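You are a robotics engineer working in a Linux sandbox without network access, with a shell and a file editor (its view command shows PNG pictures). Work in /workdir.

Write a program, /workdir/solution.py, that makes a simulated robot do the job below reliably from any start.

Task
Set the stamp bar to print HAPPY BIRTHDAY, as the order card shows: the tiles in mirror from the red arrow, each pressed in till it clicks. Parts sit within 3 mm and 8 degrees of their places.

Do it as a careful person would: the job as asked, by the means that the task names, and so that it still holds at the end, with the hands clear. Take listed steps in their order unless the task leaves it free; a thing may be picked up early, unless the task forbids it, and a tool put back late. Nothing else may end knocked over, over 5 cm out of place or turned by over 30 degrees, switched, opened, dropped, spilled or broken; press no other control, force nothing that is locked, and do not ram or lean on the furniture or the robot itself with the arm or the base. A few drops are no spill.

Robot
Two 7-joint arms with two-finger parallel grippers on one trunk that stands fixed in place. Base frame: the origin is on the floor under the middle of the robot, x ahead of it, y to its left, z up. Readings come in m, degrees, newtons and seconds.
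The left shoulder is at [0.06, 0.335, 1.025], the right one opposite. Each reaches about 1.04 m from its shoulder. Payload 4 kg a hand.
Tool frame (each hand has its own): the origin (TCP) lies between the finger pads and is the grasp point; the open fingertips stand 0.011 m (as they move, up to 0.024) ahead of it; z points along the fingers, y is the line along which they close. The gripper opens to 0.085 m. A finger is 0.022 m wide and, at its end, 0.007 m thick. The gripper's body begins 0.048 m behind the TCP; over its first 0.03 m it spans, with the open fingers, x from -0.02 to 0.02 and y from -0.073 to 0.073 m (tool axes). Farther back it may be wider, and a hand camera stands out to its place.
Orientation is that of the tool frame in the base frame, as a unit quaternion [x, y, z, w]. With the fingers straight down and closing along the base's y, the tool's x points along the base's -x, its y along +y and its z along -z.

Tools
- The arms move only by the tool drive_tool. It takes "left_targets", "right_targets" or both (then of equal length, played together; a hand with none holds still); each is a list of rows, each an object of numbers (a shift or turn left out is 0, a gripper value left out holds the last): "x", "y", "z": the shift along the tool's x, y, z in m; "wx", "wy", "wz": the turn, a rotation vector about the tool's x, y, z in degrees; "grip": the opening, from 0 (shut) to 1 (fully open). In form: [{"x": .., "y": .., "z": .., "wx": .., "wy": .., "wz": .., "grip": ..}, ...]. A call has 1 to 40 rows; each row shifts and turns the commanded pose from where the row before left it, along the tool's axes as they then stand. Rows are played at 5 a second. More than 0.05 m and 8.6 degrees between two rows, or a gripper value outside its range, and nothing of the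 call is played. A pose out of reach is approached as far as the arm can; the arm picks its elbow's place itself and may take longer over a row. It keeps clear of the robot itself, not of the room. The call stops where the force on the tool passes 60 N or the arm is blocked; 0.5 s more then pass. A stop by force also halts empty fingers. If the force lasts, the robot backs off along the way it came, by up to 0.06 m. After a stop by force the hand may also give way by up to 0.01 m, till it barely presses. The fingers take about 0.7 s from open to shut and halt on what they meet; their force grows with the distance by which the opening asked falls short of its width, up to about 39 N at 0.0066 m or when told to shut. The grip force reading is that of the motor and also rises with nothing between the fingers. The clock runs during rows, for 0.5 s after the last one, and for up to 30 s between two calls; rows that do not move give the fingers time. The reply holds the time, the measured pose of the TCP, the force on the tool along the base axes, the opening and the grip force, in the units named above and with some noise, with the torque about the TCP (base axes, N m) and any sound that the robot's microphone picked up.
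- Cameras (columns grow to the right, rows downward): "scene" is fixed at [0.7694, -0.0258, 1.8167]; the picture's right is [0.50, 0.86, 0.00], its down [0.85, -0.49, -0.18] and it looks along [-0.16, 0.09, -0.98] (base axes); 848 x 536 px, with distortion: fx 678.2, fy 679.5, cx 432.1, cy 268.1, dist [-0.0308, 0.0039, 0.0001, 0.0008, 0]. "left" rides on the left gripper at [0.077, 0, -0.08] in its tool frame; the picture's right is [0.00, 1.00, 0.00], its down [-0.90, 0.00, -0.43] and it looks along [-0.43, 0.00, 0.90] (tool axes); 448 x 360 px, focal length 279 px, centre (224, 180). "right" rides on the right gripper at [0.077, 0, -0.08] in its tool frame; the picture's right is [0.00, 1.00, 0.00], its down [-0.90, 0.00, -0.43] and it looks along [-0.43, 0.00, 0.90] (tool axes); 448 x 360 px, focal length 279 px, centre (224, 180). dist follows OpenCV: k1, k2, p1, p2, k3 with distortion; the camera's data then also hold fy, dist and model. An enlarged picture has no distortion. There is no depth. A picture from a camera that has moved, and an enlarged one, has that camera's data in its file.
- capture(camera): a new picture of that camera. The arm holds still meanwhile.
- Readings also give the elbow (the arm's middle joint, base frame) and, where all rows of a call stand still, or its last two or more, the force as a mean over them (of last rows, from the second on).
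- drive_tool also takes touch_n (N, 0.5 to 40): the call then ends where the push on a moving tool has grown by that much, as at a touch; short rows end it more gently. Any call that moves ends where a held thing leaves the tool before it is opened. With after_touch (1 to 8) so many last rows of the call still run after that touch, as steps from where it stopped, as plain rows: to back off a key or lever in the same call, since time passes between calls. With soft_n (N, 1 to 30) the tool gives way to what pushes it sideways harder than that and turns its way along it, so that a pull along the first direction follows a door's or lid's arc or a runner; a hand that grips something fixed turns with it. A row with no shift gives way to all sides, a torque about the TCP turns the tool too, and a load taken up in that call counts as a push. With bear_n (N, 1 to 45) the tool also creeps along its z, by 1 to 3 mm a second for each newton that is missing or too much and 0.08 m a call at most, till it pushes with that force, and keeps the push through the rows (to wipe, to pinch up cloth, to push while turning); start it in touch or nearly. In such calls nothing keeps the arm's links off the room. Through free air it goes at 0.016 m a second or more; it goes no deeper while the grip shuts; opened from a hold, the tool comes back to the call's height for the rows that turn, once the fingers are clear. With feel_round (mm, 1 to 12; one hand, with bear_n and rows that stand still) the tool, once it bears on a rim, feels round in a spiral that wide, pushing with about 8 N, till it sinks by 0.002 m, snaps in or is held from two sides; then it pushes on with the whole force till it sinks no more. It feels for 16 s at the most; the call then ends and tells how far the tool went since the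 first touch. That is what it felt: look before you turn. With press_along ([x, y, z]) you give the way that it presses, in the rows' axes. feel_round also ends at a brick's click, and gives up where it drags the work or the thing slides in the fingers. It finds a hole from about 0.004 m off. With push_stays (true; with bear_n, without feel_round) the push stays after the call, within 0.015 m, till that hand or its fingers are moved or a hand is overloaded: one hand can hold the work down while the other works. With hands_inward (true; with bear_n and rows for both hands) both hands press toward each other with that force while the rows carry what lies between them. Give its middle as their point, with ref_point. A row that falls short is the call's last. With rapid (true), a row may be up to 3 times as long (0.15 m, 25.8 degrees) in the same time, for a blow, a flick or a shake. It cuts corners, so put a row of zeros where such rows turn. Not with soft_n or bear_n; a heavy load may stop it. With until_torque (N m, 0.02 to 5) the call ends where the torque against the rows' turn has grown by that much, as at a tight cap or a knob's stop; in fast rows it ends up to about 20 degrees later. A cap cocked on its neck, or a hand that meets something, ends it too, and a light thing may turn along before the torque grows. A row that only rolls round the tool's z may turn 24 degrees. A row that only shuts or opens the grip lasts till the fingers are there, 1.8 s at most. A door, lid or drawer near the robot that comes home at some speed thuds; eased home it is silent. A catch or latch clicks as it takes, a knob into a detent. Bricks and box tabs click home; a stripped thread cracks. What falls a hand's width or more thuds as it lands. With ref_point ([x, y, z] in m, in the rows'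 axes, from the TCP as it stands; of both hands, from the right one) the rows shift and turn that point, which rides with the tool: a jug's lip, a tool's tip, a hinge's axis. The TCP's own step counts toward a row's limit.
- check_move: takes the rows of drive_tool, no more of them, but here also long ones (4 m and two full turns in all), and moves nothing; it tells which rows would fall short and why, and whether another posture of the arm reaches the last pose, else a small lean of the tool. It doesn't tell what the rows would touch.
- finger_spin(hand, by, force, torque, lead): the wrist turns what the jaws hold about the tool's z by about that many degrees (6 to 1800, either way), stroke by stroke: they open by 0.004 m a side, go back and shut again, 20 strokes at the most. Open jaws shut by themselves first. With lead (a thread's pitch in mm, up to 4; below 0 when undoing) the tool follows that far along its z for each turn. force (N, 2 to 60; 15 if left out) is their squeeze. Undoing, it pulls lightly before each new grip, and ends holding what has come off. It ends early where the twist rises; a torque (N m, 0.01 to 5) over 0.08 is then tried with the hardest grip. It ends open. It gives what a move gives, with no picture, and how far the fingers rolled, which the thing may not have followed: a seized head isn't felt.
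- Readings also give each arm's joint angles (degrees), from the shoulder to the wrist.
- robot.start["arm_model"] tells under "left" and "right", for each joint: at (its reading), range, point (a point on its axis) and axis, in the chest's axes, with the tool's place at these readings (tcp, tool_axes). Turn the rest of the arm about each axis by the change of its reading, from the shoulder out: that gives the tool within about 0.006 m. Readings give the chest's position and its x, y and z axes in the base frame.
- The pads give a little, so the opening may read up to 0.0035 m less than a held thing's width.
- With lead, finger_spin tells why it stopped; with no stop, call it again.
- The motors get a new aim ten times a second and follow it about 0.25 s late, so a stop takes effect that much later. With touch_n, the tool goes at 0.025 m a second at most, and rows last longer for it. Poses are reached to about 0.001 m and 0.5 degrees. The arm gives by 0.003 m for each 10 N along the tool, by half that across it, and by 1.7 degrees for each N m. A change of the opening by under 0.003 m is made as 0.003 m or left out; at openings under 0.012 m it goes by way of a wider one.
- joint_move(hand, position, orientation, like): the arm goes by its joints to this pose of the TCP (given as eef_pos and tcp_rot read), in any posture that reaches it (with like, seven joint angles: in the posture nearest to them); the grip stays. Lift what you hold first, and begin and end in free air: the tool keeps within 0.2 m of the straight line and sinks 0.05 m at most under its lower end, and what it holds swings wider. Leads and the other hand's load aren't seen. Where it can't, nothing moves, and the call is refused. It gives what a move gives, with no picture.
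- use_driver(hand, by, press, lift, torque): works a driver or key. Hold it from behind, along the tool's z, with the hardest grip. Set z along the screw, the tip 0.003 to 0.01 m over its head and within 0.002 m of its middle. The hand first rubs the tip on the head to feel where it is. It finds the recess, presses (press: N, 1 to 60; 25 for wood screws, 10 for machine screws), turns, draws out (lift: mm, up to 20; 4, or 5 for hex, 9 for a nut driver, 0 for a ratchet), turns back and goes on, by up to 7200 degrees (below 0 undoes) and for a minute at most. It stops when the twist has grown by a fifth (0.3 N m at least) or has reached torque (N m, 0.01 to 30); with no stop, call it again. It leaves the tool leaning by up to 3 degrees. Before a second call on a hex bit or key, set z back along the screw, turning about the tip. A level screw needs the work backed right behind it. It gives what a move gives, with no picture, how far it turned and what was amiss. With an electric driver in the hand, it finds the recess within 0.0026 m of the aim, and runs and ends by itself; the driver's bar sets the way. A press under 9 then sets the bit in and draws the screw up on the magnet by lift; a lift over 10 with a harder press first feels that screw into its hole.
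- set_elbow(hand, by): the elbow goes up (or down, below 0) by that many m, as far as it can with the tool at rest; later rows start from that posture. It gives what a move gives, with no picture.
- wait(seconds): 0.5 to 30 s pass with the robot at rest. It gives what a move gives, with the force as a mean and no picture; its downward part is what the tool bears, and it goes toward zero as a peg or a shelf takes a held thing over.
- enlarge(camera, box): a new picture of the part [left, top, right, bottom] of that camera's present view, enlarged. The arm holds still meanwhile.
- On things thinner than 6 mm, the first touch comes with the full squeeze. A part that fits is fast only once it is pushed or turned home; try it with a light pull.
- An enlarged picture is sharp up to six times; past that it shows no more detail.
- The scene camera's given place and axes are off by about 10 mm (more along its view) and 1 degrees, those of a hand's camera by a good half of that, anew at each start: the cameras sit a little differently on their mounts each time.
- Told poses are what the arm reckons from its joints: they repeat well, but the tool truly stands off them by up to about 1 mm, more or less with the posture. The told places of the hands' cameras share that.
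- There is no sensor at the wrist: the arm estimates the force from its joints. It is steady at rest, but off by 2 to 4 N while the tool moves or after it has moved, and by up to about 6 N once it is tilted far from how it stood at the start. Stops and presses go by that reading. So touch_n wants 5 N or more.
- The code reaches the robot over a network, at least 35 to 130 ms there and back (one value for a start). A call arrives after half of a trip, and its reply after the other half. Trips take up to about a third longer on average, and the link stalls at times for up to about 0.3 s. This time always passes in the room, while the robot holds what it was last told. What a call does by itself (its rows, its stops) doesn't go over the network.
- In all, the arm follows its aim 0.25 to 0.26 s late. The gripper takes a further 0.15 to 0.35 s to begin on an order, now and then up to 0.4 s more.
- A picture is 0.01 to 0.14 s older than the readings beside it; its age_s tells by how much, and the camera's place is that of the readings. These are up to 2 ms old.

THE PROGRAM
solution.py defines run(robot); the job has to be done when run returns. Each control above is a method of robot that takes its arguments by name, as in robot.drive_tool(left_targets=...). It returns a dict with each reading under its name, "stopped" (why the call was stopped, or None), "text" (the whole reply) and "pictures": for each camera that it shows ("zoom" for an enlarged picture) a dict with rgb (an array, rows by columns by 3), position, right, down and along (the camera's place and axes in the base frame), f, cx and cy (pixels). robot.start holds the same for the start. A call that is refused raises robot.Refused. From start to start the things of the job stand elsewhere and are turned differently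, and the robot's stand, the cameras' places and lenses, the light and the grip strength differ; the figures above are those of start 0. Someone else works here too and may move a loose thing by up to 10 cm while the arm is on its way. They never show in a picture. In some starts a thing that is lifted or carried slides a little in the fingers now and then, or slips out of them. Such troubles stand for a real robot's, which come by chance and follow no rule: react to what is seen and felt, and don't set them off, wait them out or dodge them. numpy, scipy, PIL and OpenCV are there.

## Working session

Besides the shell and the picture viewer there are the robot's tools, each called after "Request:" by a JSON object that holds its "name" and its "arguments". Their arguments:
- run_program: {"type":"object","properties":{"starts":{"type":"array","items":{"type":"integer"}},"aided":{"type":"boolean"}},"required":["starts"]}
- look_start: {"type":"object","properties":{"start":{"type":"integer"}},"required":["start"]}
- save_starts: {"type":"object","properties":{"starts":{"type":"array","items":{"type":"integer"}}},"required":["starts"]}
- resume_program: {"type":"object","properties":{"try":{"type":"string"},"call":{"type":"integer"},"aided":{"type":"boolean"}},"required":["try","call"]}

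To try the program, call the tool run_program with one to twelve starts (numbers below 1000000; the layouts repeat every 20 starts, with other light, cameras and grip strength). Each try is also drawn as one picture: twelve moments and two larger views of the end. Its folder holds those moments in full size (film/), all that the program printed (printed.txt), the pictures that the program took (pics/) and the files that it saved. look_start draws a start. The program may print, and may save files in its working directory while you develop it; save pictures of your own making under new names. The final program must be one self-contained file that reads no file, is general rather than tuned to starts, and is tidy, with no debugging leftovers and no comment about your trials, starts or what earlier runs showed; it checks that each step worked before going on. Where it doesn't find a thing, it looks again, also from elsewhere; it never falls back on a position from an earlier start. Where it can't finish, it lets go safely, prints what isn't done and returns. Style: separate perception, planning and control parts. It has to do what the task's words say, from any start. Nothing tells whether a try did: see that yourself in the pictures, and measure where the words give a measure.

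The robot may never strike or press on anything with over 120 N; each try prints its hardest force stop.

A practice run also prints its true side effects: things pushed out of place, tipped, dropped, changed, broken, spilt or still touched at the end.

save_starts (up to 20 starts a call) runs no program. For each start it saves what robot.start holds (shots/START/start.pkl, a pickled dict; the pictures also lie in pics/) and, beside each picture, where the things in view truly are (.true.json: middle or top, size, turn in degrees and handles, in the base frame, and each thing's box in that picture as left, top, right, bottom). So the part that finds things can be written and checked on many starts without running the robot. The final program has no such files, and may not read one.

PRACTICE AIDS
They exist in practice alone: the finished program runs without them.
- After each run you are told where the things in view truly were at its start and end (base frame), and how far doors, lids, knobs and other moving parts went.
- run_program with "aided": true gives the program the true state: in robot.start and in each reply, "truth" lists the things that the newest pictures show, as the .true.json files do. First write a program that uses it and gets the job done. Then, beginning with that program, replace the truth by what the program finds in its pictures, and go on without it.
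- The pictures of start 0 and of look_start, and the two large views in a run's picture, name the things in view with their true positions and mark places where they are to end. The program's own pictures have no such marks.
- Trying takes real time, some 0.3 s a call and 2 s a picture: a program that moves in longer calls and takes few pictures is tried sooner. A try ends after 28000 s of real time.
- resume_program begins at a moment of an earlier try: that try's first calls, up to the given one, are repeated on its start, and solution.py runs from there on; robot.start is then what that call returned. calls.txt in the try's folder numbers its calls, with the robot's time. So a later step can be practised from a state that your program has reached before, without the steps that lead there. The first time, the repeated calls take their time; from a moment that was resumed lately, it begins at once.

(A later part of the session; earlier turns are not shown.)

```bash
cd /workdir; cat src/11_bar.py src/12_tiles.py src/13_cloud.py
```

```text
# =============================================================================
# Perception: the bar, and the cameras' mounts
# =============================================================================

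SLOT_EDGES = polygon_samples(rectangle(SLOT_MOUTH / 2), 2.0 * MM, 1.5 * MM)


def seat_in_bar(slot):
    """Pose in the bar's frame of a tile that is home in that slot."""
    return pose_of([SLOT_X[slot], 0.0, SEATED_Z])


def bar_model(filled=()):
    """Edge model of the bar: the mouths of its empty slots and the letters in the filled ones."""
    points, along, outward = SLOT_EDGES
    empty = [k for k in range(len(TEXT)) if k not in filled]
    mouths = (points[None] + SLOT_X[empty, None, None] * X).reshape(-1, 3)
    along, outward = np.tile(along, (len(empty), 1)), np.tile(outward, (len(empty), 1))

    def model(eye):
        edges = Edges.seen_from(eye, mouths, along, outward, DARK_INSIDE)
        letters = []
        for k in filled:
            seat = seat_in_bar(k)
            local_eye = eye - seat[:3, 3]
            edges = edges.only(~hidden_by(grown(TILE_BODY, 1.5 * MM), edges.points - seat[:3, 3], local_eye))
            letter = glyph_edges(TEXT[k], local_eye)
            letters.append(letter.only(slice(None, None, 3)).moved(seat))
        return Edges.joined([edges] + letters)

    return model


def comb_template(yaw, step, filled):
    """Zero-mean pattern of the bright bar with its dark slots, turned by yaw."""
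    half = np.abs(about(Z, yaw)[:2, :2]) @ (BAR_BOX[1, :2] + 2 * MM)
    x, y = np.meshgrid(*(np.arange(-n, n + 1) * step for n in np.ceil(half / step)))
    local = np.stack([x, y], axis=-1) @ about(Z, yaw)[:2, :2]
    slot = np.clip(np.round((SLOT_X[0] - local[..., 0]) / (SLOT_X[0] - SLOT_X[1])), 0, len(TEXT) - 1).astype(int)
    off_x, off_y = np.abs(local[..., 0] - SLOT_X[slot]), np.abs(local[..., 1])
    on_bar = (np.abs(local) < BAR_BOX[1, :2] - 3 * MM).all(axis=-1)
    dark = (off_x < SLOT_MOUTH[0] / 2) & (off_y < SLOT_MOUTH[1] / 2) & ~np.isin(slot, filled)
    bright = on_bar & ~dark
    rib = bright & (off_y < SLOT_MOUTH[1] / 2)
    pattern = bright / bright.sum() + rib / rib.sum() - 2.0 * dark / max(dark.sum(), 1)
    return pattern.astype(np.float32)


def arrow_redness(view, bar):
    """How red the bar is where its arrow should be; 0 if that is out of the picture."""
    spots = carry(bar, np.array([[x, y, 0.0] for x in (160 * MM, 164 * MM) for y in (-2 * MM, 2 * MM)]))
    pixels = view.project(spots)
    if not (view.shows(pixels) & view.unblocked(spots)).all():
        return 0.0
    red, _ = view.tints(view.sample(pixels))
    return float(np.median(red))


def search_bar(view, top_z, yaws, area):
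    """Best place of the empty bar's pattern in one wide view: (pose, strength)."""
    step, pad = 2.0 * MM, 0.18
    low = area[0] - pad
    shape = np.ceil((area[1] - area[0] + 2 * pad) / step).astype(int)
    plane = pose_of([0.0, 0.0, top_z])
    grey = np.log(view.colour.min(axis=2) + 20.0)
    detail = np.clip(grey - cv2.GaussianBlur(grey, (0, 0), 6.0), -0.5, 0.5) * clear_of_fingers()
    flat = view.flatten(detail.astype(np.float32), plane, low, step, shape)
    best = (None, -np.inf)
    for yaw in yaws:
        template = comb_template(yaw, step, ())
        _, strength, _, corner = cv2.minMaxLoc(cv2.matchTemplate(flat, template, cv2.TM_CCORR))
        if strength > best[1]:
            middle = low + (np.array(corner) + np.array(template.shape[::-1]) // 2) * step
            best = (pose_of([*middle, top_z], about(Z, yaw)), strength)
    return best


def fit_bar(views, bar, filled=(), reaches=(4, 3, 2, 1.2, 0.8), slack=(0.03, 0.03, 0.01, 0.003, 0.01, 0.2)):
    """Refines the bar's pose: (pose, matches, share of its edges that were found)."""
    pose, found = fit_pose(views, bar_model(filled), bar, reaches, slack=slack)
    share, count = support(found, pose, [DARK_INSIDE], 0.6 * MM)
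    return pose, found, share if count >= 60 else 0.0


def find_bar(views, top_z):
    """The empty bar's pose from wide views, or None."""
    best = (None, 0.0)
    for view in views:
        pose, _ = search_bar(view, top_z, np.arange(0.0, 180.0, 3.0), WORK_AREA)
        pose, found, share = fit_bar([view], pose)
        for turned in (pose, pose @ pose_of(axes=about(Z, 180.0))):
            merit = share * len(found[0].points)
            if share > 0.5 and arrow_redness(view, turned) > 0.15 and merit > best[1]:
                best = (turned, merit)
    return best[0]


def sight_bar(view, bar):
    """The empty bar's matches in one wide view that shows its arrow, from a rough pose; or None."""
    best = (None, 0.5)
    for shift in itertools.product((-7 * MM, 0.0, 7 * MM), repeat=2):
        pose, found, share = fit_bar([view], bar @ pose_of([*shift, 0.0]))
        if share > best[1] and gap_between(pose, bar)[0] < 0.02 and arrow_redness(view, pose) > 0.15:
            best = (found[0], share)
    return best[0]


def calibrate(camera, sightings, bar, top=None):
    """Sets a camera's mount so that its sightings of the bar agree; returns the bar's pose.

    top is a point of the bar's top that the hand has touched, if there is one.
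    """
    spread = np.array([6 * MM] * 3 + [np.radians(0.7)] * 3)
    trust = [np.sqrt(m.weights / max(m.weights.sum(), 150.0)) / (0.001 * np.linalg.norm(m.view.eye - bar[:3, 3]))
             for m in sightings]

    def misses(x):
        camera.mount = nudged(np.eye(4), x[6:] * spread)
        pose = nudged(bar, x[:6] * spread)
        height = (pose[2, 3] - TABLE_Z + BAR_BOX[0, 2]) / (6 * MM)
        if top is not None:
            height = carry(inverse(pose), top)[2] / (0.2 * MM)
        plausible = [*x[6:], *(pose[:2, 2] / np.radians(1.0)), height]
        return np.concatenate([m.misses(pose) * t for m, t in zip(sightings, trust)] + [plausible, 0.1 * x[:6]])

    x = np.zeros(12)
    for _ in range(2):
        x = least_squares(misses, x, max_nfev=8).x
        misses(x)
        pose = nudged(bar, x[:6] * spread)
        trust = [t / np.sqrt(1.0 + (m.misses(pose) / (1.5 * MM)) ** 2) for m, t in zip(sightings, trust)]
    return pose


# =============================================================================
# Perception: tiles
# =============================================================================

GLYPH_STEP, GLYPH_HALF = 0.1 * MM, 16.0 * MM


@functools.cache
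def glyph_field(letter):
    """Distance from the letter's strokes (below 0 within them) on a grid over the tile's face."""
    ticks = np.arange(-GLYPH_HALF, GLYPH_HALF + GLYPH_STEP / 2, GLYPH_STEP)
    grid = np.stack(np.meshgrid(ticks, ticks), axis=-1)
    distance = np.full(grid.shape[:2], np.inf)
    for line in GLYPHS[letter]:
        nodes = np.reshape(line, (-1, 2)) * MM
        for a, b in zip(nodes, nodes[1:]):
            share = np.clip((grid - a) @ (b - a) / ((b - a) @ (b - a)), 0.0, 1.0)
            distance = np.minimum(distance, np.linalg.norm(grid - a - share[..., None] * (b - a), axis=-1))
    return (distance - STROKE_RADIUS).astype(np.float32)


def glyph_distance(letter, points):
    field_ = glyph_field(letter)
    index = np.clip(np.round((points[..., :2] + GLYPH_HALF) / GLYPH_STEP).astype(int), 0, len(field_) - 1)
    return field_[index[..., 1], index[..., 0]]


def relief_clearance(letter, points, eye):
    """How far the rays from the eye through the points pass from the raised letter."""
    ray = eye - points
    ray = ray / np.where(np.abs(ray[:, 2:]) < 1e-4, 1e-4, ray[:, 2:])
    heights = np.linspace(0.0, TILE_RELIEF[1, 2], 4)
    return glyph_distance(letter, points[:, None] + ray[:, None] * (heights - points[:, 2:])[..., None]).min(axis=1)


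@functools.cache
def glyph_outline(letter):
    """Points on the sides of the letter's strokes, with the ways along and out of them."""
    points, along = [], []
    for line in GLYPHS[letter]:
        nodes = np.reshape(line, (-1, 2)) * MM
        for a, b in zip(nodes, nodes[1:]):
            way = np.append(unit(b - a), 0.0)
            count = max(2, round(np.linalg.norm(b - a) / MM))
            for share, side in itertools.product((np.arange(count) + 0.5) / count, (-1, 1)):
                points.append(np.append(a + share * (b - a), 0.0))
                along.append(side * way)
            points += [np.append(a, 0.0), np.append(b, 0.0)]
            along += [np.cross(way, Z), np.cross(Z, way)]
    outward = np.cross(along, Z)
    points = np.array(points) + STROKE_RADIUS * outward
    keep = glyph_distance(letter, points + 0.8 * MM * outward) > 0.68 * MM
    return points[keep], np.array(along)[keep], outward[keep]


def glyph_edges(letter, eye):
    """Where the raised letter stands out against the tile's face."""
    points, along, outward = glyph_outline(letter)
    wall_seen = np.sum((eye - points) * outward, axis=1) > 0
    points = points + np.where(wall_seen, 0.0, TILE_RELIEF[1, 2])[:, None] * Z
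    beside = points + 0.7 * MM * outward
    behind = beside - (eye - beside) * (beside[:, 2:] / max(eye[2], 1e-4))
    keep = (relief_clearance(letter, beside, eye) > 0.3 * MM) & (unit(eye)[2] > 0.3)
    keep &= (np.abs(behind[:, :2]) < TILE_BODY[1, :2]).all(axis=1)
    return Edges.seen_from(eye, points, along, outward, DARK_INSIDE).only(keep)


def box_edge_samples(box, spacing):
    """Points on the axes of a box's rounded edges, with the way along and the two faces that meet there."""
    core, axes, rows = grown(box, -EDGE_RADIUS), np.eye(3), []
    for i, a, b in itertools.product(range(3), (0, 1), (0, 1)):
        j, k = (i + 1) % 3, (i + 2) % 3
        count = max(3, round((core[1, i] - core[0, i]) / spacing))
        for s in np.linspace(core[0, i] + 0.8 * MM, core[1, i] - 0.8 * MM, count):
            point = s * axes[i] + core[a, j] * axes[j] + core[b, k] * axes[k]
            rows.append([point, axes[i], (2 * a - 1) * axes[j], (2 * b - 1) * axes[k]])
    return np.array(rows)


@functools.cache
def block_samples(spacing):
    foot = box_edge_samples(TILE_FOOT, spacing)
    foot = foot[np.maximum(foot[:, 2, 2], foot[:, 3, 2]) < 0.5]
    return box_edge_samples(TILE_BODY, spacing), foot


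def block_edges(eye, spacing=1.2 * MM):
    """The visible edges of a tile's body and foot."""
    parts = []
    for samples, other in zip(block_samples(spacing), (TILE_FOOT, TILE_BODY)):
        points, along, first, second = samples.transpose(1, 0, 2)
        sight = unit(eye - points)
        facing = np.stack([np.sum(sight * first, axis=1), np.sum(sight * second, axis=1)])
        kind = np.where(facing.min(axis=0) > 0, CREASE, OUTLINE)
        edges = Edges.seen_from(eye, points, along, first + second, kind)
        edges.points = points + EDGE_RADIUS * np.where(kind[:, None] == CREASE, unit(first + second), edges.across)
        keep = (facing.max(axis=0) > 0) & ((kind == OUTLINE) | (facing.min(axis=0) > 0.12))
        keep &= ~hidden_by(other, edges.points, eye)
        parts.append(edges.only(keep))
    return Edges.joined(parts)


def tile_model(letter):
    """Edge model of a tile; with no letter, of its body and foot alone."""
    def model(eye):
        block = block_edges(eye)
        if letter is None or unit(eye)[2] < 0.3:
            return block.only(~hidden_by(TILE_RELIEF, block.points, eye))
        block = block.only((relief_clearance(letter, block.points, eye) > 0.5 * MM) | (block.points[:, 2] < -2 * MM))
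        return Edges.joined([block, glyph_edges(letter, eye)])
    return model


@functools.cache
def face_samples():
    """Points on the tile's faces, away from their edges, with the faces' normals."""
    points, normals = [], []
    for box, i, side in itertools.product((TILE_BODY, TILE_FOOT), range(3), (0, 1)):
        ticks = [np.linspace(lo + 1.5 * MM, hi - 1.5 * MM, round((hi - lo) / (2.5 * MM))) for lo, hi in box.T]
        ticks[i] = [box[side, i]]
        face = list(itertools.product(*ticks))
        points += face
        normals += [(2 * side - 1) * np.eye(3)[i]] * len(face)
    points, normals = np.array(points), np.array(normals)
    outside = np.minimum(*(box_distance(b, points + 0.5 * MM * normals) for b in (TILE_BODY, TILE_FOOT))) > 0
    return points[outside], normals[outside]


def colours_at(view, pose, points):
    """The colours at those of a thing's points that the view shows, and which they are."""
    world = carry(pose, points)
    pixels = view.project(world)
    shown = view.shows(pixels) & view.unblocked(world)
    return (view.sample(pixels[shown]) if shown.any() else np.zeros((0, 3))), shown


def pink_share(views, pose):
    """Share of the tile's bare faces that look pale pink (or are burnt out white)."""
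    points, normals = face_samples()
    votes = []
    for view in views:
        eye = carry(inverse(pose), view.eye)
        seen = np.sum(unit(eye - points) * normals, axis=1) > 0.2
        for box in (TILE_BODY, TILE_FOOT, grown(TILE_RELIEF, 0.5 * MM)):
            seen &= ~hidden_by(box, points + 0.1 * MM * normals, eye)
        colour, _ = colours_at(view, pose, points[seen])
        votes.append(view.pale_pink(colour))
    votes = np.concatenate(votes)
    return votes.mean() if len(votes) else 0.0


def relief_redness(views, pose):
    """How much redder than the body the raised letter is; None if no view shows it."""
    grid = np.array(list(itertools.product(np.linspace(-6.5, 6.5, 9), np.linspace(-9.5, 9.5, 11), [1.2]))) * MM
    values = []
    for view in views:
        seen = ~hidden_by(grown(TILE_BODY, 0.5 * MM), grid, carry(inverse(pose), view.eye))
        colour, _ = colours_at(view, pose, grid[seen])
        if len(colour) > 40:
            values.append(np.percentile(view.pinkness(colour), 85))
    return max(values) if values else None


def read_letter(views, pose):
    """The letter on a tile at this pose: (letter, pose turned to suit it, likeness, lead over the next)."""
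    grid = np.array(list(itertools.product(np.linspace(-8.8, 8.8, 30), np.linspace(-12, 12, 40), [0.0]))) * MM
    half_turn = np.array([-1.0, -1.0, 1.0])
    likeness, weight = {}, 0.0
    for view in views:
        eye = carry(inverse(pose), view.eye)
        colour, shown = colours_at(view, pose, grid)
        if unit(eye)[2] < 0.4 or shown.mean() < 0.8:
            continue
        redness = view.tints(colour)[0]
        redness = np.minimum(redness, np.percentile(redness, 85))
        weight += unit(eye)[2] ** 2
        for letter, turned in itertools.product(GLYPHS, (False, True)):
            if not (turned and letter in HALF_TURN_ALIKE):
                flip = half_turn if turned else 1.0
                ink = np.clip(0.5 - relief_clearance(letter, grid[shown] * flip, eye * flip) / MM, 0.0, 1.0)
                score = unit(ink - ink.mean()) @ unit(redness - redness.mean())
                likeness[letter, turned] = likeness.get((letter, turned), 0.0) + score * unit(eye)[2] ** 2
    if not likeness:
        return None, pose, 0.0, 0.0
    first, second = sorted(likeness, key=likeness.get, reverse=True)[:2]
    pose = pose @ pose_of(axes=about(Z, 180.0 * first[1]))
    return first[0], pose, likeness[first] / weight, (likeness[first] - likeness[second]) / weight


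@dataclass(eq=False)
class Tile:
    pose: np.ndarray
    letter: str = None          # None while its face has not been read
    quality: float = 0.0

    @property
    def middle(self):
        return carry(self.pose, TILE_MIDDLE)

    @property
    def tilt(self):
        return angle_between(self.pose[:3, 2], Z)

    @property
    def lowest(self):
        return lowest_point(self.pose)


TILE_CORNERS = np.vstack([corners(box) for box in (TILE_BODY, TILE_FOOT, TILE_RELIEF)])


def lowest_point(pose):
    return carry(pose, TILE_CORNERS)[:, 2].min()


def settle_tile(views, pose, letter, reaches=(2.5, 1.6, 1.0, 0.7), **limits):
    """Fits a tile from a rough pose, reads it and rates the fit; None if it is no tile."""
    pose, found = fit_pose(views, tile_model(letter), pose, reaches, **limits)
    if pink_share(views, pose) < 0.6:
        return None
    read, turned, likeness, lead = read_letter(views, pose)
    if read is not None and likeness > 0.5 and (read != letter or gap_between(turned, pose)[1] > 90):
        letter = read
        pose, found = fit_pose(views, tile_model(letter), turned, (1.6, 1.0, 0.7))
        read, turned, likeness, lead = read_letter(views, pose)
    outline, count = support(found, pose, [OUTLINE])
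    crease, _ = support(found, pose, [CREASE], 0.6 * MM)
    pink = pink_share(views, pose)
    if read is not None:
        strokes, _ = support(found, pose, [DARK_INSIDE])
        good = (read == letter and gap_between(turned, pose)[1] < 90 and likeness > 0.8 and lead > 0.02
                and strokes > 0.55 and outline > 0.25 and pink > 0.75)
        return Tile(pose, letter, 0.2 + (likeness + strokes + outline + 0.3 * crease) / 3.3) if good else None
    redness = relief_redness(views, pose)
    good = count > 45 and outline > 0.55 and pink > 0.88 and (redness is None or redness > 0.25)
    return Tile(pose, letter, (2.0 * outline + 0.5 * crease + pink) / 3.5) if good else None


def spread_of(points):
    """Middle of a plane point set, and the matrix that stretches a round set to its shape."""
    values, vectors = np.linalg.eigh(np.cov(points.T))
    return points.mean(axis=0), vectors @ np.diag(np.sqrt(np.maximum(values, 1e-12))) @ vectors.T


def signature(points):
    """Rings-by-sectors histogram of a point set that has been made round."""
    radius, angle = np.linalg.norm(points, axis=1), np.arctan2(points[:, 1], points[:, 0])
    counts = np.histogram2d(radius, angle, (10, 72), ((0.0, 3.0), (-np.pi, np.pi)))[0]
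    counts = ndimage.gaussian_filter(counts, (0.6, 1.8), mode=("constant", "wrap"))
    counts = counts / np.sqrt(np.arange(10) + 1.0)[:, None]
    counts -= 0.7 * counts.mean(axis=1, keepdims=True)
    return counts / np.linalg.norm(counts)


@functools.cache
def glyph_signature(letter):
    rows, columns = np.nonzero(glyph_field(letter)[::2, ::2] < 0.3 * MM)
    points = np.column_stack([columns, rows]) * 2 * GLYPH_STEP - GLYPH_HALF
    middle, shape = spread_of(points)
    return middle, shape, np.fft.rfft(signature((points - middle) @ np.linalg.inv(shape)))


def letter_guesses(view, pixels, z):
    """Rough (letter, pose) pairs for a red blob that may be a letter at about height z."""
    spot = view.at_height(pixels.mean(axis=0), z)
    sight = unit(view.eye - spot)
    facing = rotation(unit(np.cross(Z, sight)) * np.radians(angle_between(Z, sight)))
    rays = view.at_height(pixels, z) - view.eye
    points = ((rays * ((spot - view.eye) @ sight / (rays @ sight))[:, None] + view.eye - spot) @ facing)[:, :2]
    middle, shape = spread_of(points)
    seen = np.fft.rfft(signature((points - middle) @ np.linalg.inv(shape)))
    ranked = []
    for letter in GLYPHS:
        _, own_shape, own = glyph_signature(letter)
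        likeness = np.fft.irfft(seen * np.conj(own)).sum(axis=0)
        for sector in np.nonzero((likeness >= np.roll(likeness, 1)) & (likeness > np.roll(likeness, -1)))[0]:
            warp = shape @ about(Z, 5.0 * sector)[:2, :2] @ np.linalg.inv(own_shape)
            large, small = np.linalg.svd(warp)[1]
            if likeness[sector] > 0.6 and 0.85 < large < 1.25 and small > 0.4:
                ranked.append((likeness[sector], letter, warp))
    for _, letter, warp in sorted(ranked, key=lambda entry: -entry[0])[:2]:
        u, (large, small), vt = np.linalg.svd(warp)
        lean = np.sqrt(1.0 - (small / large) ** 2) * vt[1]
        columns = [np.vstack([warp / large, sign * lean]) for sign in (1.0, -1.0)]
        options = [facing @ np.column_stack([c[:, 0], c[:, 1], np.cross(c[:, 0], c[:, 1])]) for c in columns]
        options.sort(key=lambda axes: -axes[2, 2])
        level = about(Z, np.degrees(np.arctan2(*(options[0][1::-1, 0] + options[0][:2, 1] * [-1, 1]))))
        for axes in [level] * bool(options[0][2, 2] > 0.8) + options:
            yield letter, pose_of(spot - axes @ np.append(glyph_signature(letter)[0], MM), axes)


def tiles_by_letter(view, z):
    """Tiles whose letter shows in the view; z is roughly the height of the letters."""
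    pink = view.pinkness(view.colour).astype(np.float32)
    tiles, tried = [], []
    for level in (0.3, 0.2, 0.45):
        count, labels, stats, middles = cv2.connectedComponentsWithStats((pink > level).astype(np.uint8))
        for k in range(1, count):
            spot = view.at_height(middles[k], z)
            per_mm = view.f * MM / np.linalg.norm(spot - view.eye)
            area = stats[k, cv2.CC_STAT_AREA] / per_mm ** 2
            whole = view.shows(np.array([stats[k, :2], stats[k, :2] + stats[k, 2:4] - 1])).all()
            known = any(np.linalg.norm(view.project(t.pose[:3, 3]) - middles[k]) < 10 * per_mm for t in tiles)
            again = any(np.linalg.norm(spot - s) < 0.6 * MM and 0.7 < area / a < 1.4 for s, a in tried)
            if known or again or not whole or not 30 < area < 300 or stats[k, 2:4].max() > 32 * per_mm:
                continue
            tried.append((spot, area))
            pixels = np.argwhere(labels == k)[:, ::-1]
            best = None
            for letter, pose in letter_guesses(view, pixels, z):
                tile = settle_tile([view], pose, letter)
                if tile and tile.letter and (best is None or tile.quality > best.quality):
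                    best = tile
                if best and best.quality > 1.08:
                    break
            tiles += [best] if best else []
    return tiles


@functools.cache
def resting_axes():
    """A spread of the ways a tile can lie, leaving out those that differ by a half turn of the letter."""
    ways = [about(Z, yaw) @ about(X, flip) for flip in (0, 180) for yaw in range(0, 180, 12)]
    for lean in [about(Y, 90), about(X, 90), about(X, 55), about(Y, 62), about(X, 25), about(Y, 28)]:
        ways += [about(Z, yaw) @ lean for yaw in range(0, 360, 12)]
    return ways


def tiles_by_shape(view, table_z, known):
    """Tiles that show no letter, found by the edges of their body and foot."""
    spot = view.at_height(view.size / 2.0, table_z + 0.011)
    per_mm = view.f * MM / np.linalg.norm(spot - view.eye)
    shrink = min(1.0, 1.0 / per_mm)
    small = cv2.resize(view.colour, None, fx=shrink, fy=shrink, interpolation=cv2.INTER_AREA)
    pink = view.pinkness(small)
    pale = view.pale_pink(small).astype(np.float32)
    tinted = ((pink > 0.04) & (small[..., 1] > 25)).astype(np.float32)
    for tile in known:
        hull = cv2.convexHull(np.round(view.project(carry(tile.pose, TILE_CORNERS)) * shrink).astype(np.int32))
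        for mask in (pale, tinted):
            cv2.fillConvexPoly(mask, hull, 0.0)
    room = (cv2.blur(pale, (13, 13)) > 0.6) & (cv2.blur(tinted, (31, 31)) > 0.02)
    if not room.any():
        return []
    channels = np.dstack([np.log(small[..., 1] + 25.0), 2.0 * np.clip(pink, 0.0, 0.15)]).astype(np.float32)
    dx, dy = cv2.Sobel(channels, -1, 1, 0) / 8.0, cv2.Sobel(channels, -1, 0, 1) / 8.0
    strongest = (dx ** 2 + dy ** 2).argmax(axis=2)[..., None]
    dx, dy = np.take_along_axis(dx, strongest, 2)[..., 0], np.take_along_axis(dy, strongest, 2)[..., 0]
    size, way, pad = np.hypot(dx, dy), np.arctan2(dy, dx), 40
    layers = []
    for k in range(12):
        layer = (size / (size + 0.03) * np.cos(way - np.pi * k / 12) ** 12).astype(np.float32)
        layers.append(np.pad(0.5 * (layer + cv2.dilate(layer, np.ones((3, 3)))), pad))
    height, width = room.shape
    ranked = []
    for axes in resting_axes():
        pose = pose_of(spot - axes @ TILE_MIDDLE, axes)
        edges = block_edges(carry(inverse(pose), view.eye), 4.0 * MM).moved(pose)
        edges = edges.only(edges.kind == OUTLINE)
        pixels = view.project(edges.points)
        normals = view.project(edges.points + MM * edges.across) - pixels
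        bins = np.round(np.arctan2(normals[:, 1], normals[:, 0]) * 12 / np.pi).astype(int) % 12
        offsets = np.clip(np.round((pixels - view.project(spot)) * shrink).astype(int), -pad, pad) + pad
        total = sum(layers[k][v:v + height, u:u + width] for k, (u, v) in zip(bins, offsets)) * room
        _, score, _, place = cv2.minMaxLoc(total)
        ranked.append((score / (len(bins) + 4.0), axes, (np.array(place) + 0.5) / shrink - 0.5))
    tiles = []
    for score, axes, pixel in sorted(ranked, key=lambda entry: -entry[0])[:8]:
        if score > 0.3:
            pose = pose_of(view.at_height(pixel, spot[2]) - axes @ TILE_MIDDLE, axes)
            tiles.append(settle_tile([view], pose, None, (3.0, 2.2, 1.5, 1.0, 0.7)))
    return [tile for tile in tiles if tile]


def distinct(tiles):
    """The best of each group of sightings that are of one tile."""
    kept = []
    for tile in sorted(tiles, key=lambda t: -t.quality):
        if all(np.linalg.norm(tile.middle - other.middle) > 0.015 for other in kept):
            kept.append(tile)
    return kept


def tiles_in(view, table_z):
    """The tiles in an enlarged view. The card's printed letters are left out: they lie too low."""
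    def standing(tiles):
        return [t for t in tiles if -0.006 < t.lowest - table_z < 0.045]

    tiles = standing(tiles_by_letter(view, table_z + 0.021))
    return distinct(tiles + standing(tiles_by_shape(view, table_z, tiles)))


def pink_spots(view, table_z):
    """Places on the table that look pink in a wide view and are worth a closer look."""
    colour = cv2.GaussianBlur(view.colour, (0, 0), 1.0)
    pink = view.pinkness(colour)
    cloth = ((pink > 0.2) & (view.tints(colour)[1] > 0.2)).astype(np.uint8)
    cloth = cv2.dilate(cv2.morphologyEx(cloth, cv2.MORPH_OPEN, np.ones((9, 9))), np.ones((7, 7)))
    strength = (pink * (colour[..., 1] + 8.0) * (1 - cloth) * clear_of_fingers()).astype(np.float32)
    pixels = np.argwhere((strength >= cv2.dilate(strength, np.ones((9, 9)))) & (strength > 6.5))[:, ::-1]
    spots = view.at_height(pixels[view.shows(pixels, 12.0)], table_z + 0.018)
    within = ((spots[:, :2] > WORK_AREA[0]) & (spots[:, :2] < WORK_AREA[1])).all(axis=1)
    return spots[within & (np.linalg.norm(spots - view.eye, axis=1) < 0.62)]


# =============================================================================
# Perception: whatever else stands on the table
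# =============================================================================

def stereo_points(view, partners):
    """Points on the edges in a wide view, in its camera's frame, by sweeping level planes.

    The partners are taken a few centimetres away, one sideways and one ahead.
    """
    def detail(v):
        grey = np.log(cv2.GaussianBlur(v.rgb.astype(np.float32).mean(axis=2), (0, 0), 0.7) + 20.0)
        return grey - cv2.GaussianBlur(grey, (0, 0), 2.5)

    free = clear_of_fingers().astype(np.float32)
    own, others = detail(view), [np.dstack([detail(p), free]) for p in partners]
    drop = 1.0 / np.linspace(1.0 / (view.eye[2] - TABLE_Z + 0.04), 1.0 / 0.11, 150)
    energy = cv2.blur(own * own, (5, 5))
    costs = np.empty((len(drop),) + own.shape, np.float32)
    for k, z in enumerate(view.eye[2] - drop):
        plane = pose_of([0.0, 0.0, z])
        back = np.linalg.inv(view.homography(plane))
        total = 0.0
        for partner, image in zip(partners, others):
            warped = cv2.warpPerspective(image, partner.homography(plane) @ back, tuple(view.size),
                                         flags=cv2.INTER_LINEAR | cv2.WARP_INVERSE_MAP)
            cost = np.minimum(cv2.blur((warped[..., 0] - own) ** 2, (5, 5)) / (energy + 2e-4), 1.5)
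            total = total + np.where(warped[..., 1] > 0.99, cost, 0.6)
        costs[k] = total / len(partners)
    rows, columns = np.nonzero((np.abs(own) > 0.03) & (energy > 0.03 ** 2) & (free > 0))
    curves = costs[:, rows, columns].T
    best = curves.argmin(axis=1)
    inner = np.clip(best, 1, len(drop) - 2)
    a, b, c = (curves[np.arange(len(best)), inner + k] for k in (-1, 0, 1))
    rival = np.where(np.abs(np.arange(len(drop)) - best[:, None]) > 4, curves, np.inf).min(axis=1)
    sure = (best == inner) & (b < 0.36) & (rival > 1.5 * b + 0.08)
    index = inner + 0.5 * (a - c) / np.maximum(a + c - 2.0 * b, 1e-6)
    heights = view.eye[2] - 1.0 / np.interp(index, np.arange(len(drop)), 1.0 / drop)
    points = view.at_height(np.column_stack([columns, rows])[sure], heights[sure, None])
    points = points[np.linalg.norm(points - view.eye, axis=1) < 0.75]
    return carry(inverse(view.pose), points)


def thinned(points, size):
    """One point, the mean, for each cube of that size."""
    _, which, count = np.unique(np.floor(points / size).astype(int), axis=0, return_inverse=True, return_counts=True)
    return np.column_stack([np.bincount(which.ravel(), column) for column in points.T]) / count[:, None]


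def merge_scans(scans, agreement):
    """The points of (view, points) scans that a scan from elsewhere bears out, or that lie thick."""
    clouds = []
    for view, points in scans:
        cloud = carry(view.pose, points)
        near = ((cloud[:, :2] > WORK_AREA[0] - 0.1) & (cloud[:, :2] < WORK_AREA[1] + 0.15)).all(axis=1)
        clouds.append(cloud[near])
    trees = [cKDTree(cloud) for cloud in clouds]
    kept = []
    for k, cloud in enumerate(clouds):
        votes = sum(np.isfinite(tree.query(cloud, k=[3], distance_upper_bound=agreement)[0][:, 0])
                    for j, tree in enumerate(trees) if j != k)
        dense = trees[k].query_ball_point(cloud, 0.008, return_length=True)
        kept.append(cloud[(dense >= 4) & ((votes >= 2) | ((votes >= 1) & (cloud[:, 2] > TABLE_Z + 0.06)))])
    return thinned(np.concatenate(kept), 0.004)
```

```bash
cd /workdir; cat dev/collect.py dev/lib.py dev/t_cal.py dev/t_tiles.py dev/t_cloud.py dev/mont.py; ls runs/*; ls shots/0 shots/0/pics
```

```text
import numpy as np, pickle, time, cv2, builtins
def print(*a):
    with open('log.txt','a') as f: builtins.print(*a,file=f)
from scipy.spatial.transform import Rotation as Rot

def down(yaw):
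    """fingers down; yaw=0 is the start orientation"""
    return Rot.from_euler('z',yaw,degrees=True).as_matrix()@np.diag([-1.,1,-1])

class Arm:
    def __init__(s,robot,hand):
        s.r=robot; s.h=hand; s.last=robot.start; s.sync()
    def sync(s):
        s.p=np.array(s.last[s.h+'_eef_pos']); s.R=Rot.from_quat(s.last[s.h+'_tcp_rot']).as_matrix()
    def rows(s,p,R,step=0.045,ang=8.0):
        p=np.array(p,float)
        rv=Rot.from_matrix(s.R.T@R).as_rotvec()
        n=max(1,int(np.ceil(max(np.linalg.norm(p-s.p)/step,np.degrees(np.linalg.norm(rv))/ang))))
        out=[];Rc=s.R.copy();dR=Rot.from_rotvec(rv/n).as_matrix()
        for i in range(n):
            d=Rc.T@(p-s.p)/n; w=np.degrees(rv/n)
            out.append(dict(x=d[0],y=d[1],z=d[2],wx=w[0],wy=w[1],wz=w[2])); Rc=Rc@dR
        return [{k:float(v) for k,v in r.items()} for r in out]
    def go(s,p,R=None,step=0.045,ang=8.0,grip=None,**kw):
        R=s.R if R is None else R
        rows=s.rows(p,R,step,ang)
        if grip is not None: rows[0]['grip']=grip
        for i in range(0,len(rows),40):
            s.last=s.r.drive_tool(**{s.h+'_targets':rows[i:i+40]},**kw)
            if s.last['stopped'] or 'out of reach' in s.last['text']:
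                print('STOP',s.last['stopped'],[l[:200] for l in s.last['text'].split('\n') if 'reach' in l]); s.sync(); return s.last
        s.p=np.array(p,float); s.R=R
        return s.last
    def raw(s,rows,**kw):
        s.last=s.r.drive_tool(**{s.h+'_targets':rows},**kw); return s.last
    def err(s):
        return np.round((np.array(s.last[s.h+'_eef_pos'])-s.p)*1000,1), np.round(np.degrees(Rot.from_matrix(Rot.from_quat(s.last[s.h+'_tcp_rot']).as_matrix()@s.R.T).as_rotvec()),2)
    def brief(s,tag=''):
        r=s.last;h=s.h
        extra=[l for l in r['text'].split('\n') if not l.startswith(('left_','right_','chest','t:','truth','left joints','right joints'))]
        print(tag,'t',r['t'],'pos',r[h+'_eef_pos'],'F',r[h+'_wrist_force'],'M',r[h+'_moment'],'w',r[h+'_grip_width'],r[h+'_grip_force'],'err',*s.err(),extra)
VIEWS=[]
def shot(robot,arm,tag,box=(0,0,448,360),other=None):
    r=robot.enlarge(camera=arm.h if not isinstance(arm,str) else arm,box=[float(b) for b in box])
    v=dict(r['pictures']['zoom']); v['tag']=tag; v['truth']=r.get('truth')
    if not isinstance(arm,str):
        v['hand']=arm.h; v['read']={k:x for k,x in (other or arm).last.items() if k not in('pictures','text','truth')}
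    VIEWS.append(v); return v
CAMP=np.array([0.077,0,-0.08]); A=np.radians(25.53)
CAMR=np.array([[0,1,0],[-np.cos(A),0,-np.sin(A)],[-np.sin(A),0,np.cos(A)]]).T
def boxat(arm,P,zoom):
    q=CAMR.T@(arm.R.T@(np.array(P)-arm.p)-CAMP); u=224+279.3*q[0]/q[2]; v=180+279.3*q[1]/q[2]
    w=224/zoom;h=180/zoom;u=np.clip(u,w,448-w);v=np.clip(v,h,360-h)
    return [u-w,v-h,u+w,v+h]
def lookpose(P,dist,yaw,tilt=0,roll=0):
    R=down(yaw)@Rot.from_euler('yx',[tilt,roll],degrees=True).as_matrix()
    return np.array(P)-R@CAMR[:,2]*dist-R@CAMP,R
def dump(): pickle.dump(VIEWS,open('views.pkl','wb'))
def both(robot,L,R,pl,pr,Rm):
    a=L.rows(pl,Rm);b=R.rows(pr,Rm);n=max(len(a),len(b));z=dict(x=0.)
    r=robot.drive_tool(left_targets=a+[z]*(n-len(a)),right_targets=b+[z]*(n-len(b)))
    L.last=R.last=r;L.sync();R.sync()
    if r['stopped'] or 'out of reach' in r['text']: print('STOP',pl,r['stopped'],[l[:200] for l in r['text'].split('\n') if 'reach' in l])
def pink(rgb):
    f=cv2.GaussianBlur(rgb.astype(np.float32),(0,0),1.3)
    Lg=np.log(f+12); rg=Lg[...,0]-Lg[...,1]; bg=Lg[...,2]-Lg[...,1]
    grey=(np.abs(rg)<.12)&(np.abs(bg)<.15)&(f.max(2)<245)&(f[...,1]>30)
    rg-=np.median(rg[grey]);bg-=np.median(bg[grey])
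    m=np.minimum(np.minimum(rg,rg+1.5*bg),2*rg-1.2*bg)
    return m*f[...,1],m,bg
META=[]
def pic(robot,arm,tag,box=(0,0,448,360)):
    v=shot(robot,arm,tag,box); VIEWS.clear()
    w=dict(v); w['png']=cv2.imencode('.png',w.pop('rgb'))[1]; META.append(w); return v
def zooms(robot,arm,v):
    m,ml,bg=pink(v['rgb'])
    big=cv2.dilate(cv2.morphologyEx(((ml>.2)&(bg>.2)).astype(np.uint8),cv2.MORPH_OPEN,np.ones((9,9))),np.ones((9,9)))
    m[big>0]=0; m[228:,:118]=0; m[228:,325:]=0
    pk=(m>=cv2.dilate(m,np.ones((9,9))))&(m>6.5)
    vv,uu=np.nonzero(pk); d=np.c_[(uu+.5-224)/279.3,(vv+.5-180)/279.3,np.ones(len(uu))]@np.array([v['right'],v['down'],v['along']])
    t=(.778-v['position'][2])/d[:,2]; P=v['position']+d*t[:,None]
    ok=(t>0)&(np.linalg.norm(P-v['position'],axis=1)<.62)&(P[:,0]>.2)&(P[:,0]<.9)&(abs(P[:,1])<.62)&(uu>12)&(uu<436)&(vv>12)&(vv<348)
    pts=np.c_[uu,vv][ok]+.5; n=0
    while len(pts) and n<16:
        p0=pts[np.argmin(pts[:,0])]; near=(abs(pts-p0)<[48,30]).all(1)
        q=pts[near]; 
        if np.ptp(q[:,1])>32: near&=pts[:,1]>=p0[1]; q=pts[near]
        c=np.clip((q.min(0)+q.max(0))/2,[37.4,30],[410.6,330]); pic(robot,arm,'zoom',[c[0]-37.33,c[1]-30,c[0]+37.33,c[1]+30]); pts=pts[~near]; n+=1
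def run(robot):
    L=Arm(robot,'left');R=Arm(robot,'right')
    truth0=robot.start['truth']
    both(robot,L,R,[*L.p[:2],1.09],[*R.p[:2],1.09],down(0))
    for x,y,t in [(.35,.14,0),(.35,.42,0),(.40,.36,-28),(.60,.42,0),(.60,.14,0),(.45,.14,-28)]:
        Rm=down(0)@Rot.from_euler('y',t,degrees=True).as_matrix()
        for tag,dx,dy in (('side',0,.05),('ref',0,0),('fore',.045 if x<.5 else -.045,0)):
            both(robot,L,R,[x+dx,y+dy,1.09],[x+dx,-y-dy,1.09],Rm)
            for a in (L,R):
                v=pic(robot,a,tag)
                if tag=='ref' and t==0: zooms(robot,a,v)
    both(robot,L,R,[.33,.48,1.09],[.33,-.48,1.09],down(0))
    b=[t for t in truth0 if t['name']=='stamp bar'][0]; c=np.array(b['centre'])
    for a,s in ((L,1),(R,-1)):
        a.go([c[0]-.05,c[1]+s*.05,1.09],down(0))
        for yaw,t,dx,dy,z in [(0,0,-.01,.07,.93),(45,-12,-.04,.05,.92),(90,0,0,.0,.92),(135,5,-.02,.03,.95),(180,12,-.02,.05,.92),(225,0,-.02,.03,.92),(270,0,0,.08,.92),(130,0,-.05,.05,1.09)]:
            a.go([c[0]+dx,c[1]+s*dy,z],down(s*yaw)@Rot.from_euler('y',t,degrees=True).as_matrix()); pic(robot,a,'cal')
        a.go([.33,s*.48,1.09],down(0))
    for w in META:
        if w['tag']!='ref': w['truth']=None
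    pickle.dump(dict(views=META,truth=truth0,arm=robot.start['arm_model']),open('survey.pkl','wb'))
import glob,sys,pickle,time,os
sys.path.insert(0,'/workdir/dev')
from mont import mont
for f in sorted(glob.glob('/workdir/src/*.py')): exec(compile(open(f).read(),f,'exec'))
np.set_printoptions(precision=4,suppress=True,linewidth=170)
def load_survey(path):
    d=pickle.load(open(path,'rb')); cams={h:Camera() for h in HANDS}; V=[]
    for w in d['views']:
        w['rgb']=cv2.imdecode(w['png'],1); v=View(w,cams[w['hand']]); v.tag=w['tag']; v.hand=w['hand']; v.truth=w.get('truth'); V.append(v)
    for h in HANDS: cams[h].learn_cast([v for v in V if v.hand==h and v.tag=='ref'])
    return d,cams,V
def draw(view,items,scale=1):
    im=cv2.resize(np.ascontiguousarray(view.rgb[...,::-1]),None,fx=scale,fy=scale)
    for model,pose,txt in items:
        e=model(carry(inverse(pose),view.eye)).moved(pose)
        for p,k in zip((view.project(e.points)+.5)*scale-.5,e.kind):
            if abs(p).max()<5000: cv2.circle(im,tuple(np.round(p*16).astype(int)),10,[(0,255,0),(0,255,255),(255,100,0)][k],-1,cv2.LINE_AA,4)
        if txt: cv2.putText(im,txt,tuple(np.clip((view.project(pose[:3,3])*scale+[-50,-60]).astype(int),14,[300*scale,350*scale])),0,.6,(255,255,0),2)
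    return im
def yaw_of(p): return np.degrees(np.arctan2(p[1,0],p[0,0]))
exec(open('/workdir/dev/lib.py').read())
for f in sys.argv[1:]:
    d,cams,V=load_survey(f); t=time.time()
    bar0=find_bar([v for v in V if v.tag=='ref' and abs(v.eye[1])<.2 and v.pose[2,2]<-.8],TABLE_Z+.019)
    tr=[x for x in d['truth'] if x['name']=='stamp bar'][0]; print(tr['centre'],tr['yaw'],tr['foot_top_z'])
    for h,cam in cams.items():
      S=[m for m in (sight_bar(v,bar0) for v in V if v.tag=='ref' and v.hand==h) if m]
      bar=calibrate(cam,S,bar0); C=[]
      for v in V:
        if v.tag=='cal' and v.hand==h:
            p,fo,sh=fit_bar([v],bar); print(round(sh,2),end=' ')
            if sh>.5: C+=fo; bar=calibrate(cam,S+C,bar)
      print(len(S),len(C),bar[:3,3],round(yaw_of(bar),2),bar[:3,2],round(time.time()-t))
      bar=calibrate(cam,S+C,bar,np.array([*bar[:2,3],np.mean(tr['foot_top_z'])+.0095]))
      print(h,bar[:3,3],cam.mount[:3,3]*1000,np.degrees(rotation_vector(cam.mount[:3,:3])),np.array([np.sqrt(np.median(m.misses(bar)**2))*1000 for m in S+C]).round(2))
    pickle.dump((bar,{h:c.mount for h,c in cams.items()}),open(f.replace('survey','cal'),'wb'))
exec(open('/workdir/dev/lib.py').read())
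for f in sys.argv[1:]:
    d,cams,V=load_survey(f); bar,mo=pickle.load(open(f.replace('survey','cal'),'rb'))
    for h in cams: cams[h].mount=mo[h]
    TR={tuple(x['centre']):x for v in V if v.truth for x in v.truth if x['name']=='stamp tile'}; TR=list(TR.values()); C=np.array([x['centre'] for x in TR])
    t=time.time(); res={i:[] for i in range(len(TR))}; ims=[]; miss=[]; false=[]
    for n,v in enumerate(v for v in V if v.tag=='zoom'):
        T=tiles_in(v,TABLE_Z); got=set()
        im=draw(v,[(tile_model(x.letter),x.pose,f'{x.letter} {x.quality:.2f} {x.tilt:.0f}') for x in T]); cv2.putText(im,str(n),(3,350),0,.8,(0,0,255),2)
        for x in T:
            dd=np.linalg.norm(C-x.middle,axis=1); i=dd.argmin()
            if dd[i]>.012: false.append(f'{n}:{x.letter} {x.quality:.2f} {x.tilt:.0f} {x.middle.round(3)}'); ims.append(im); continue
            got.add(i); res[i].append(f"{n}:{x.letter} q{x.quality:.2f} d{dd[i]*1000:.1f} t{x.tilt:.0f} y{(yaw_of(x.pose)-TR[i]['yaw']+180)%360-180:.0f}")
            if abs(x.tilt-TR[i]['tilt'])>8 or dd[i]>.006: ims.append(im)
        px=v.project(C); 
        for i in np.nonzero(v.shows(px,60))[0]:
            if i not in got: res[i].append(f'{n}:MISS'); ims.append(im)
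    print(f,time.time()-t,'false',false)
    for i,r in res.items(): print(TR[i]['centre'][:2],TR[i]['tilt'],' | '.join(r))
    if ims: mont(ims[:15],'dev/m_'+f.split('/')[1]+'.png',5,.7)
exec(open('/workdir/dev/lib.py').read())
def topview(P,extra=()):
    im=np.zeros((480,800,3),np.uint8); P=P[np.argsort(P[:,2])]
    col=cv2.applyColorMap(np.clip(np.sqrt(np.maximum(P[:,2]-.758,0)/.28)*255,0,255).astype(np.uint8)[:,None],cv2.COLORMAP_JET)[:,0]
    for p,c in zip(P,col): cv2.circle(im,(int(400-p[1]*560),int(470-(p[0]-.22)*560)),1,tuple(int(x) for x in c),-1)
    sd=np.zeros((180,800,3),np.uint8)
    for p,c in zip(P,col): cv2.circle(sd,(int(400-p[1]*560),int(170-(p[2]-.76)*560)),0,tuple(int(x) for x in c),-1)
    return np.vstack([im,sd])
if __name__=='__main__':
  ims=[]
  for f in sys.argv[1:]:
    d,cams,V=load_survey(f); bar,mo=pickle.load(open(f.replace('survey','cal'),'rb')); t=time.time()
    scans=[]
    for h in HANDS:
        W=[v for v in V if v.hand==h and v.tag in('side','ref','fore')]
        for i in range(0,len(W),3): scans.append((W[i+1],stereo_points(W[i+1],[W[i],W[i+2]])))
    print(time.time()-t,[len(p) for v,p in scans]); P0=merge_scans(scans,.012)
    for h in cams: cams[h].mount=mo[h]
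    P=merge_scans(scans,.005); print(len(P0),len(P),time.time()-t); ims.append(topview(P))
  mont(ims,'dev/m.png',2,1)
import sys,cv2,numpy as np,os
def mont(files,out,cols=3,scale=1.0):
    ims=[]
    for f in files:
        im=cv2.imread(f) if isinstance(f,str) else f
        im=cv2.resize(im,None,fx=scale,fy=scale,interpolation=cv2.INTER_CUBIC if scale>1 else cv2.INTER_AREA)
        if isinstance(f,str): cv2.putText(im,os.path.basename(f)[:-4],(3,12),0,0.4,(0,255,255),1)
        ims.append(im)
    h=max(i.shape[0] for i in ims);w=max(i.shape[1] for i in ims)
    rows=(len(ims)+cols-1)//cols
    M=np.zeros((rows*h,cols*w,3),np.uint8)
    for k,im in enumerate(ims): M[k//cols*h:k//cols*h+im.shape[0],k%cols*w:k%cols*w+im.shape[1]]=im
    cv2.imwrite(out,M)
if __name__=='__main__':
    mont(sys.argv[4:],sys.argv[1],int(sys.argv[2]),float(sys.argv[3]))
runs/002_start0:
calls.txt
film.png
printed.txt
solution.py

runs/003_start0:
calls.txt
film.png
printed.txt
solution.py

runs/004_start0:
calls.txt
film.png
log.txt
printed.txt
solution.py
views.pkl

runs/005_start17:
cal.pkl
calls.txt
film
film.png
pics
printed.txt
solution.py
survey.pkl

runs/005_start3:
cal.pkl
calls.txt
film
film.png
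pics
printed.txt
solution.py
survey.pkl
shots/0:
pics
start.pkl

shots/0/pics:
000_left.json
000_left.png
000_left.true.json
000_right.json
000_right.png
000_right.true.json
000_scene.json
000_scene.png
000_scene.true.json
```

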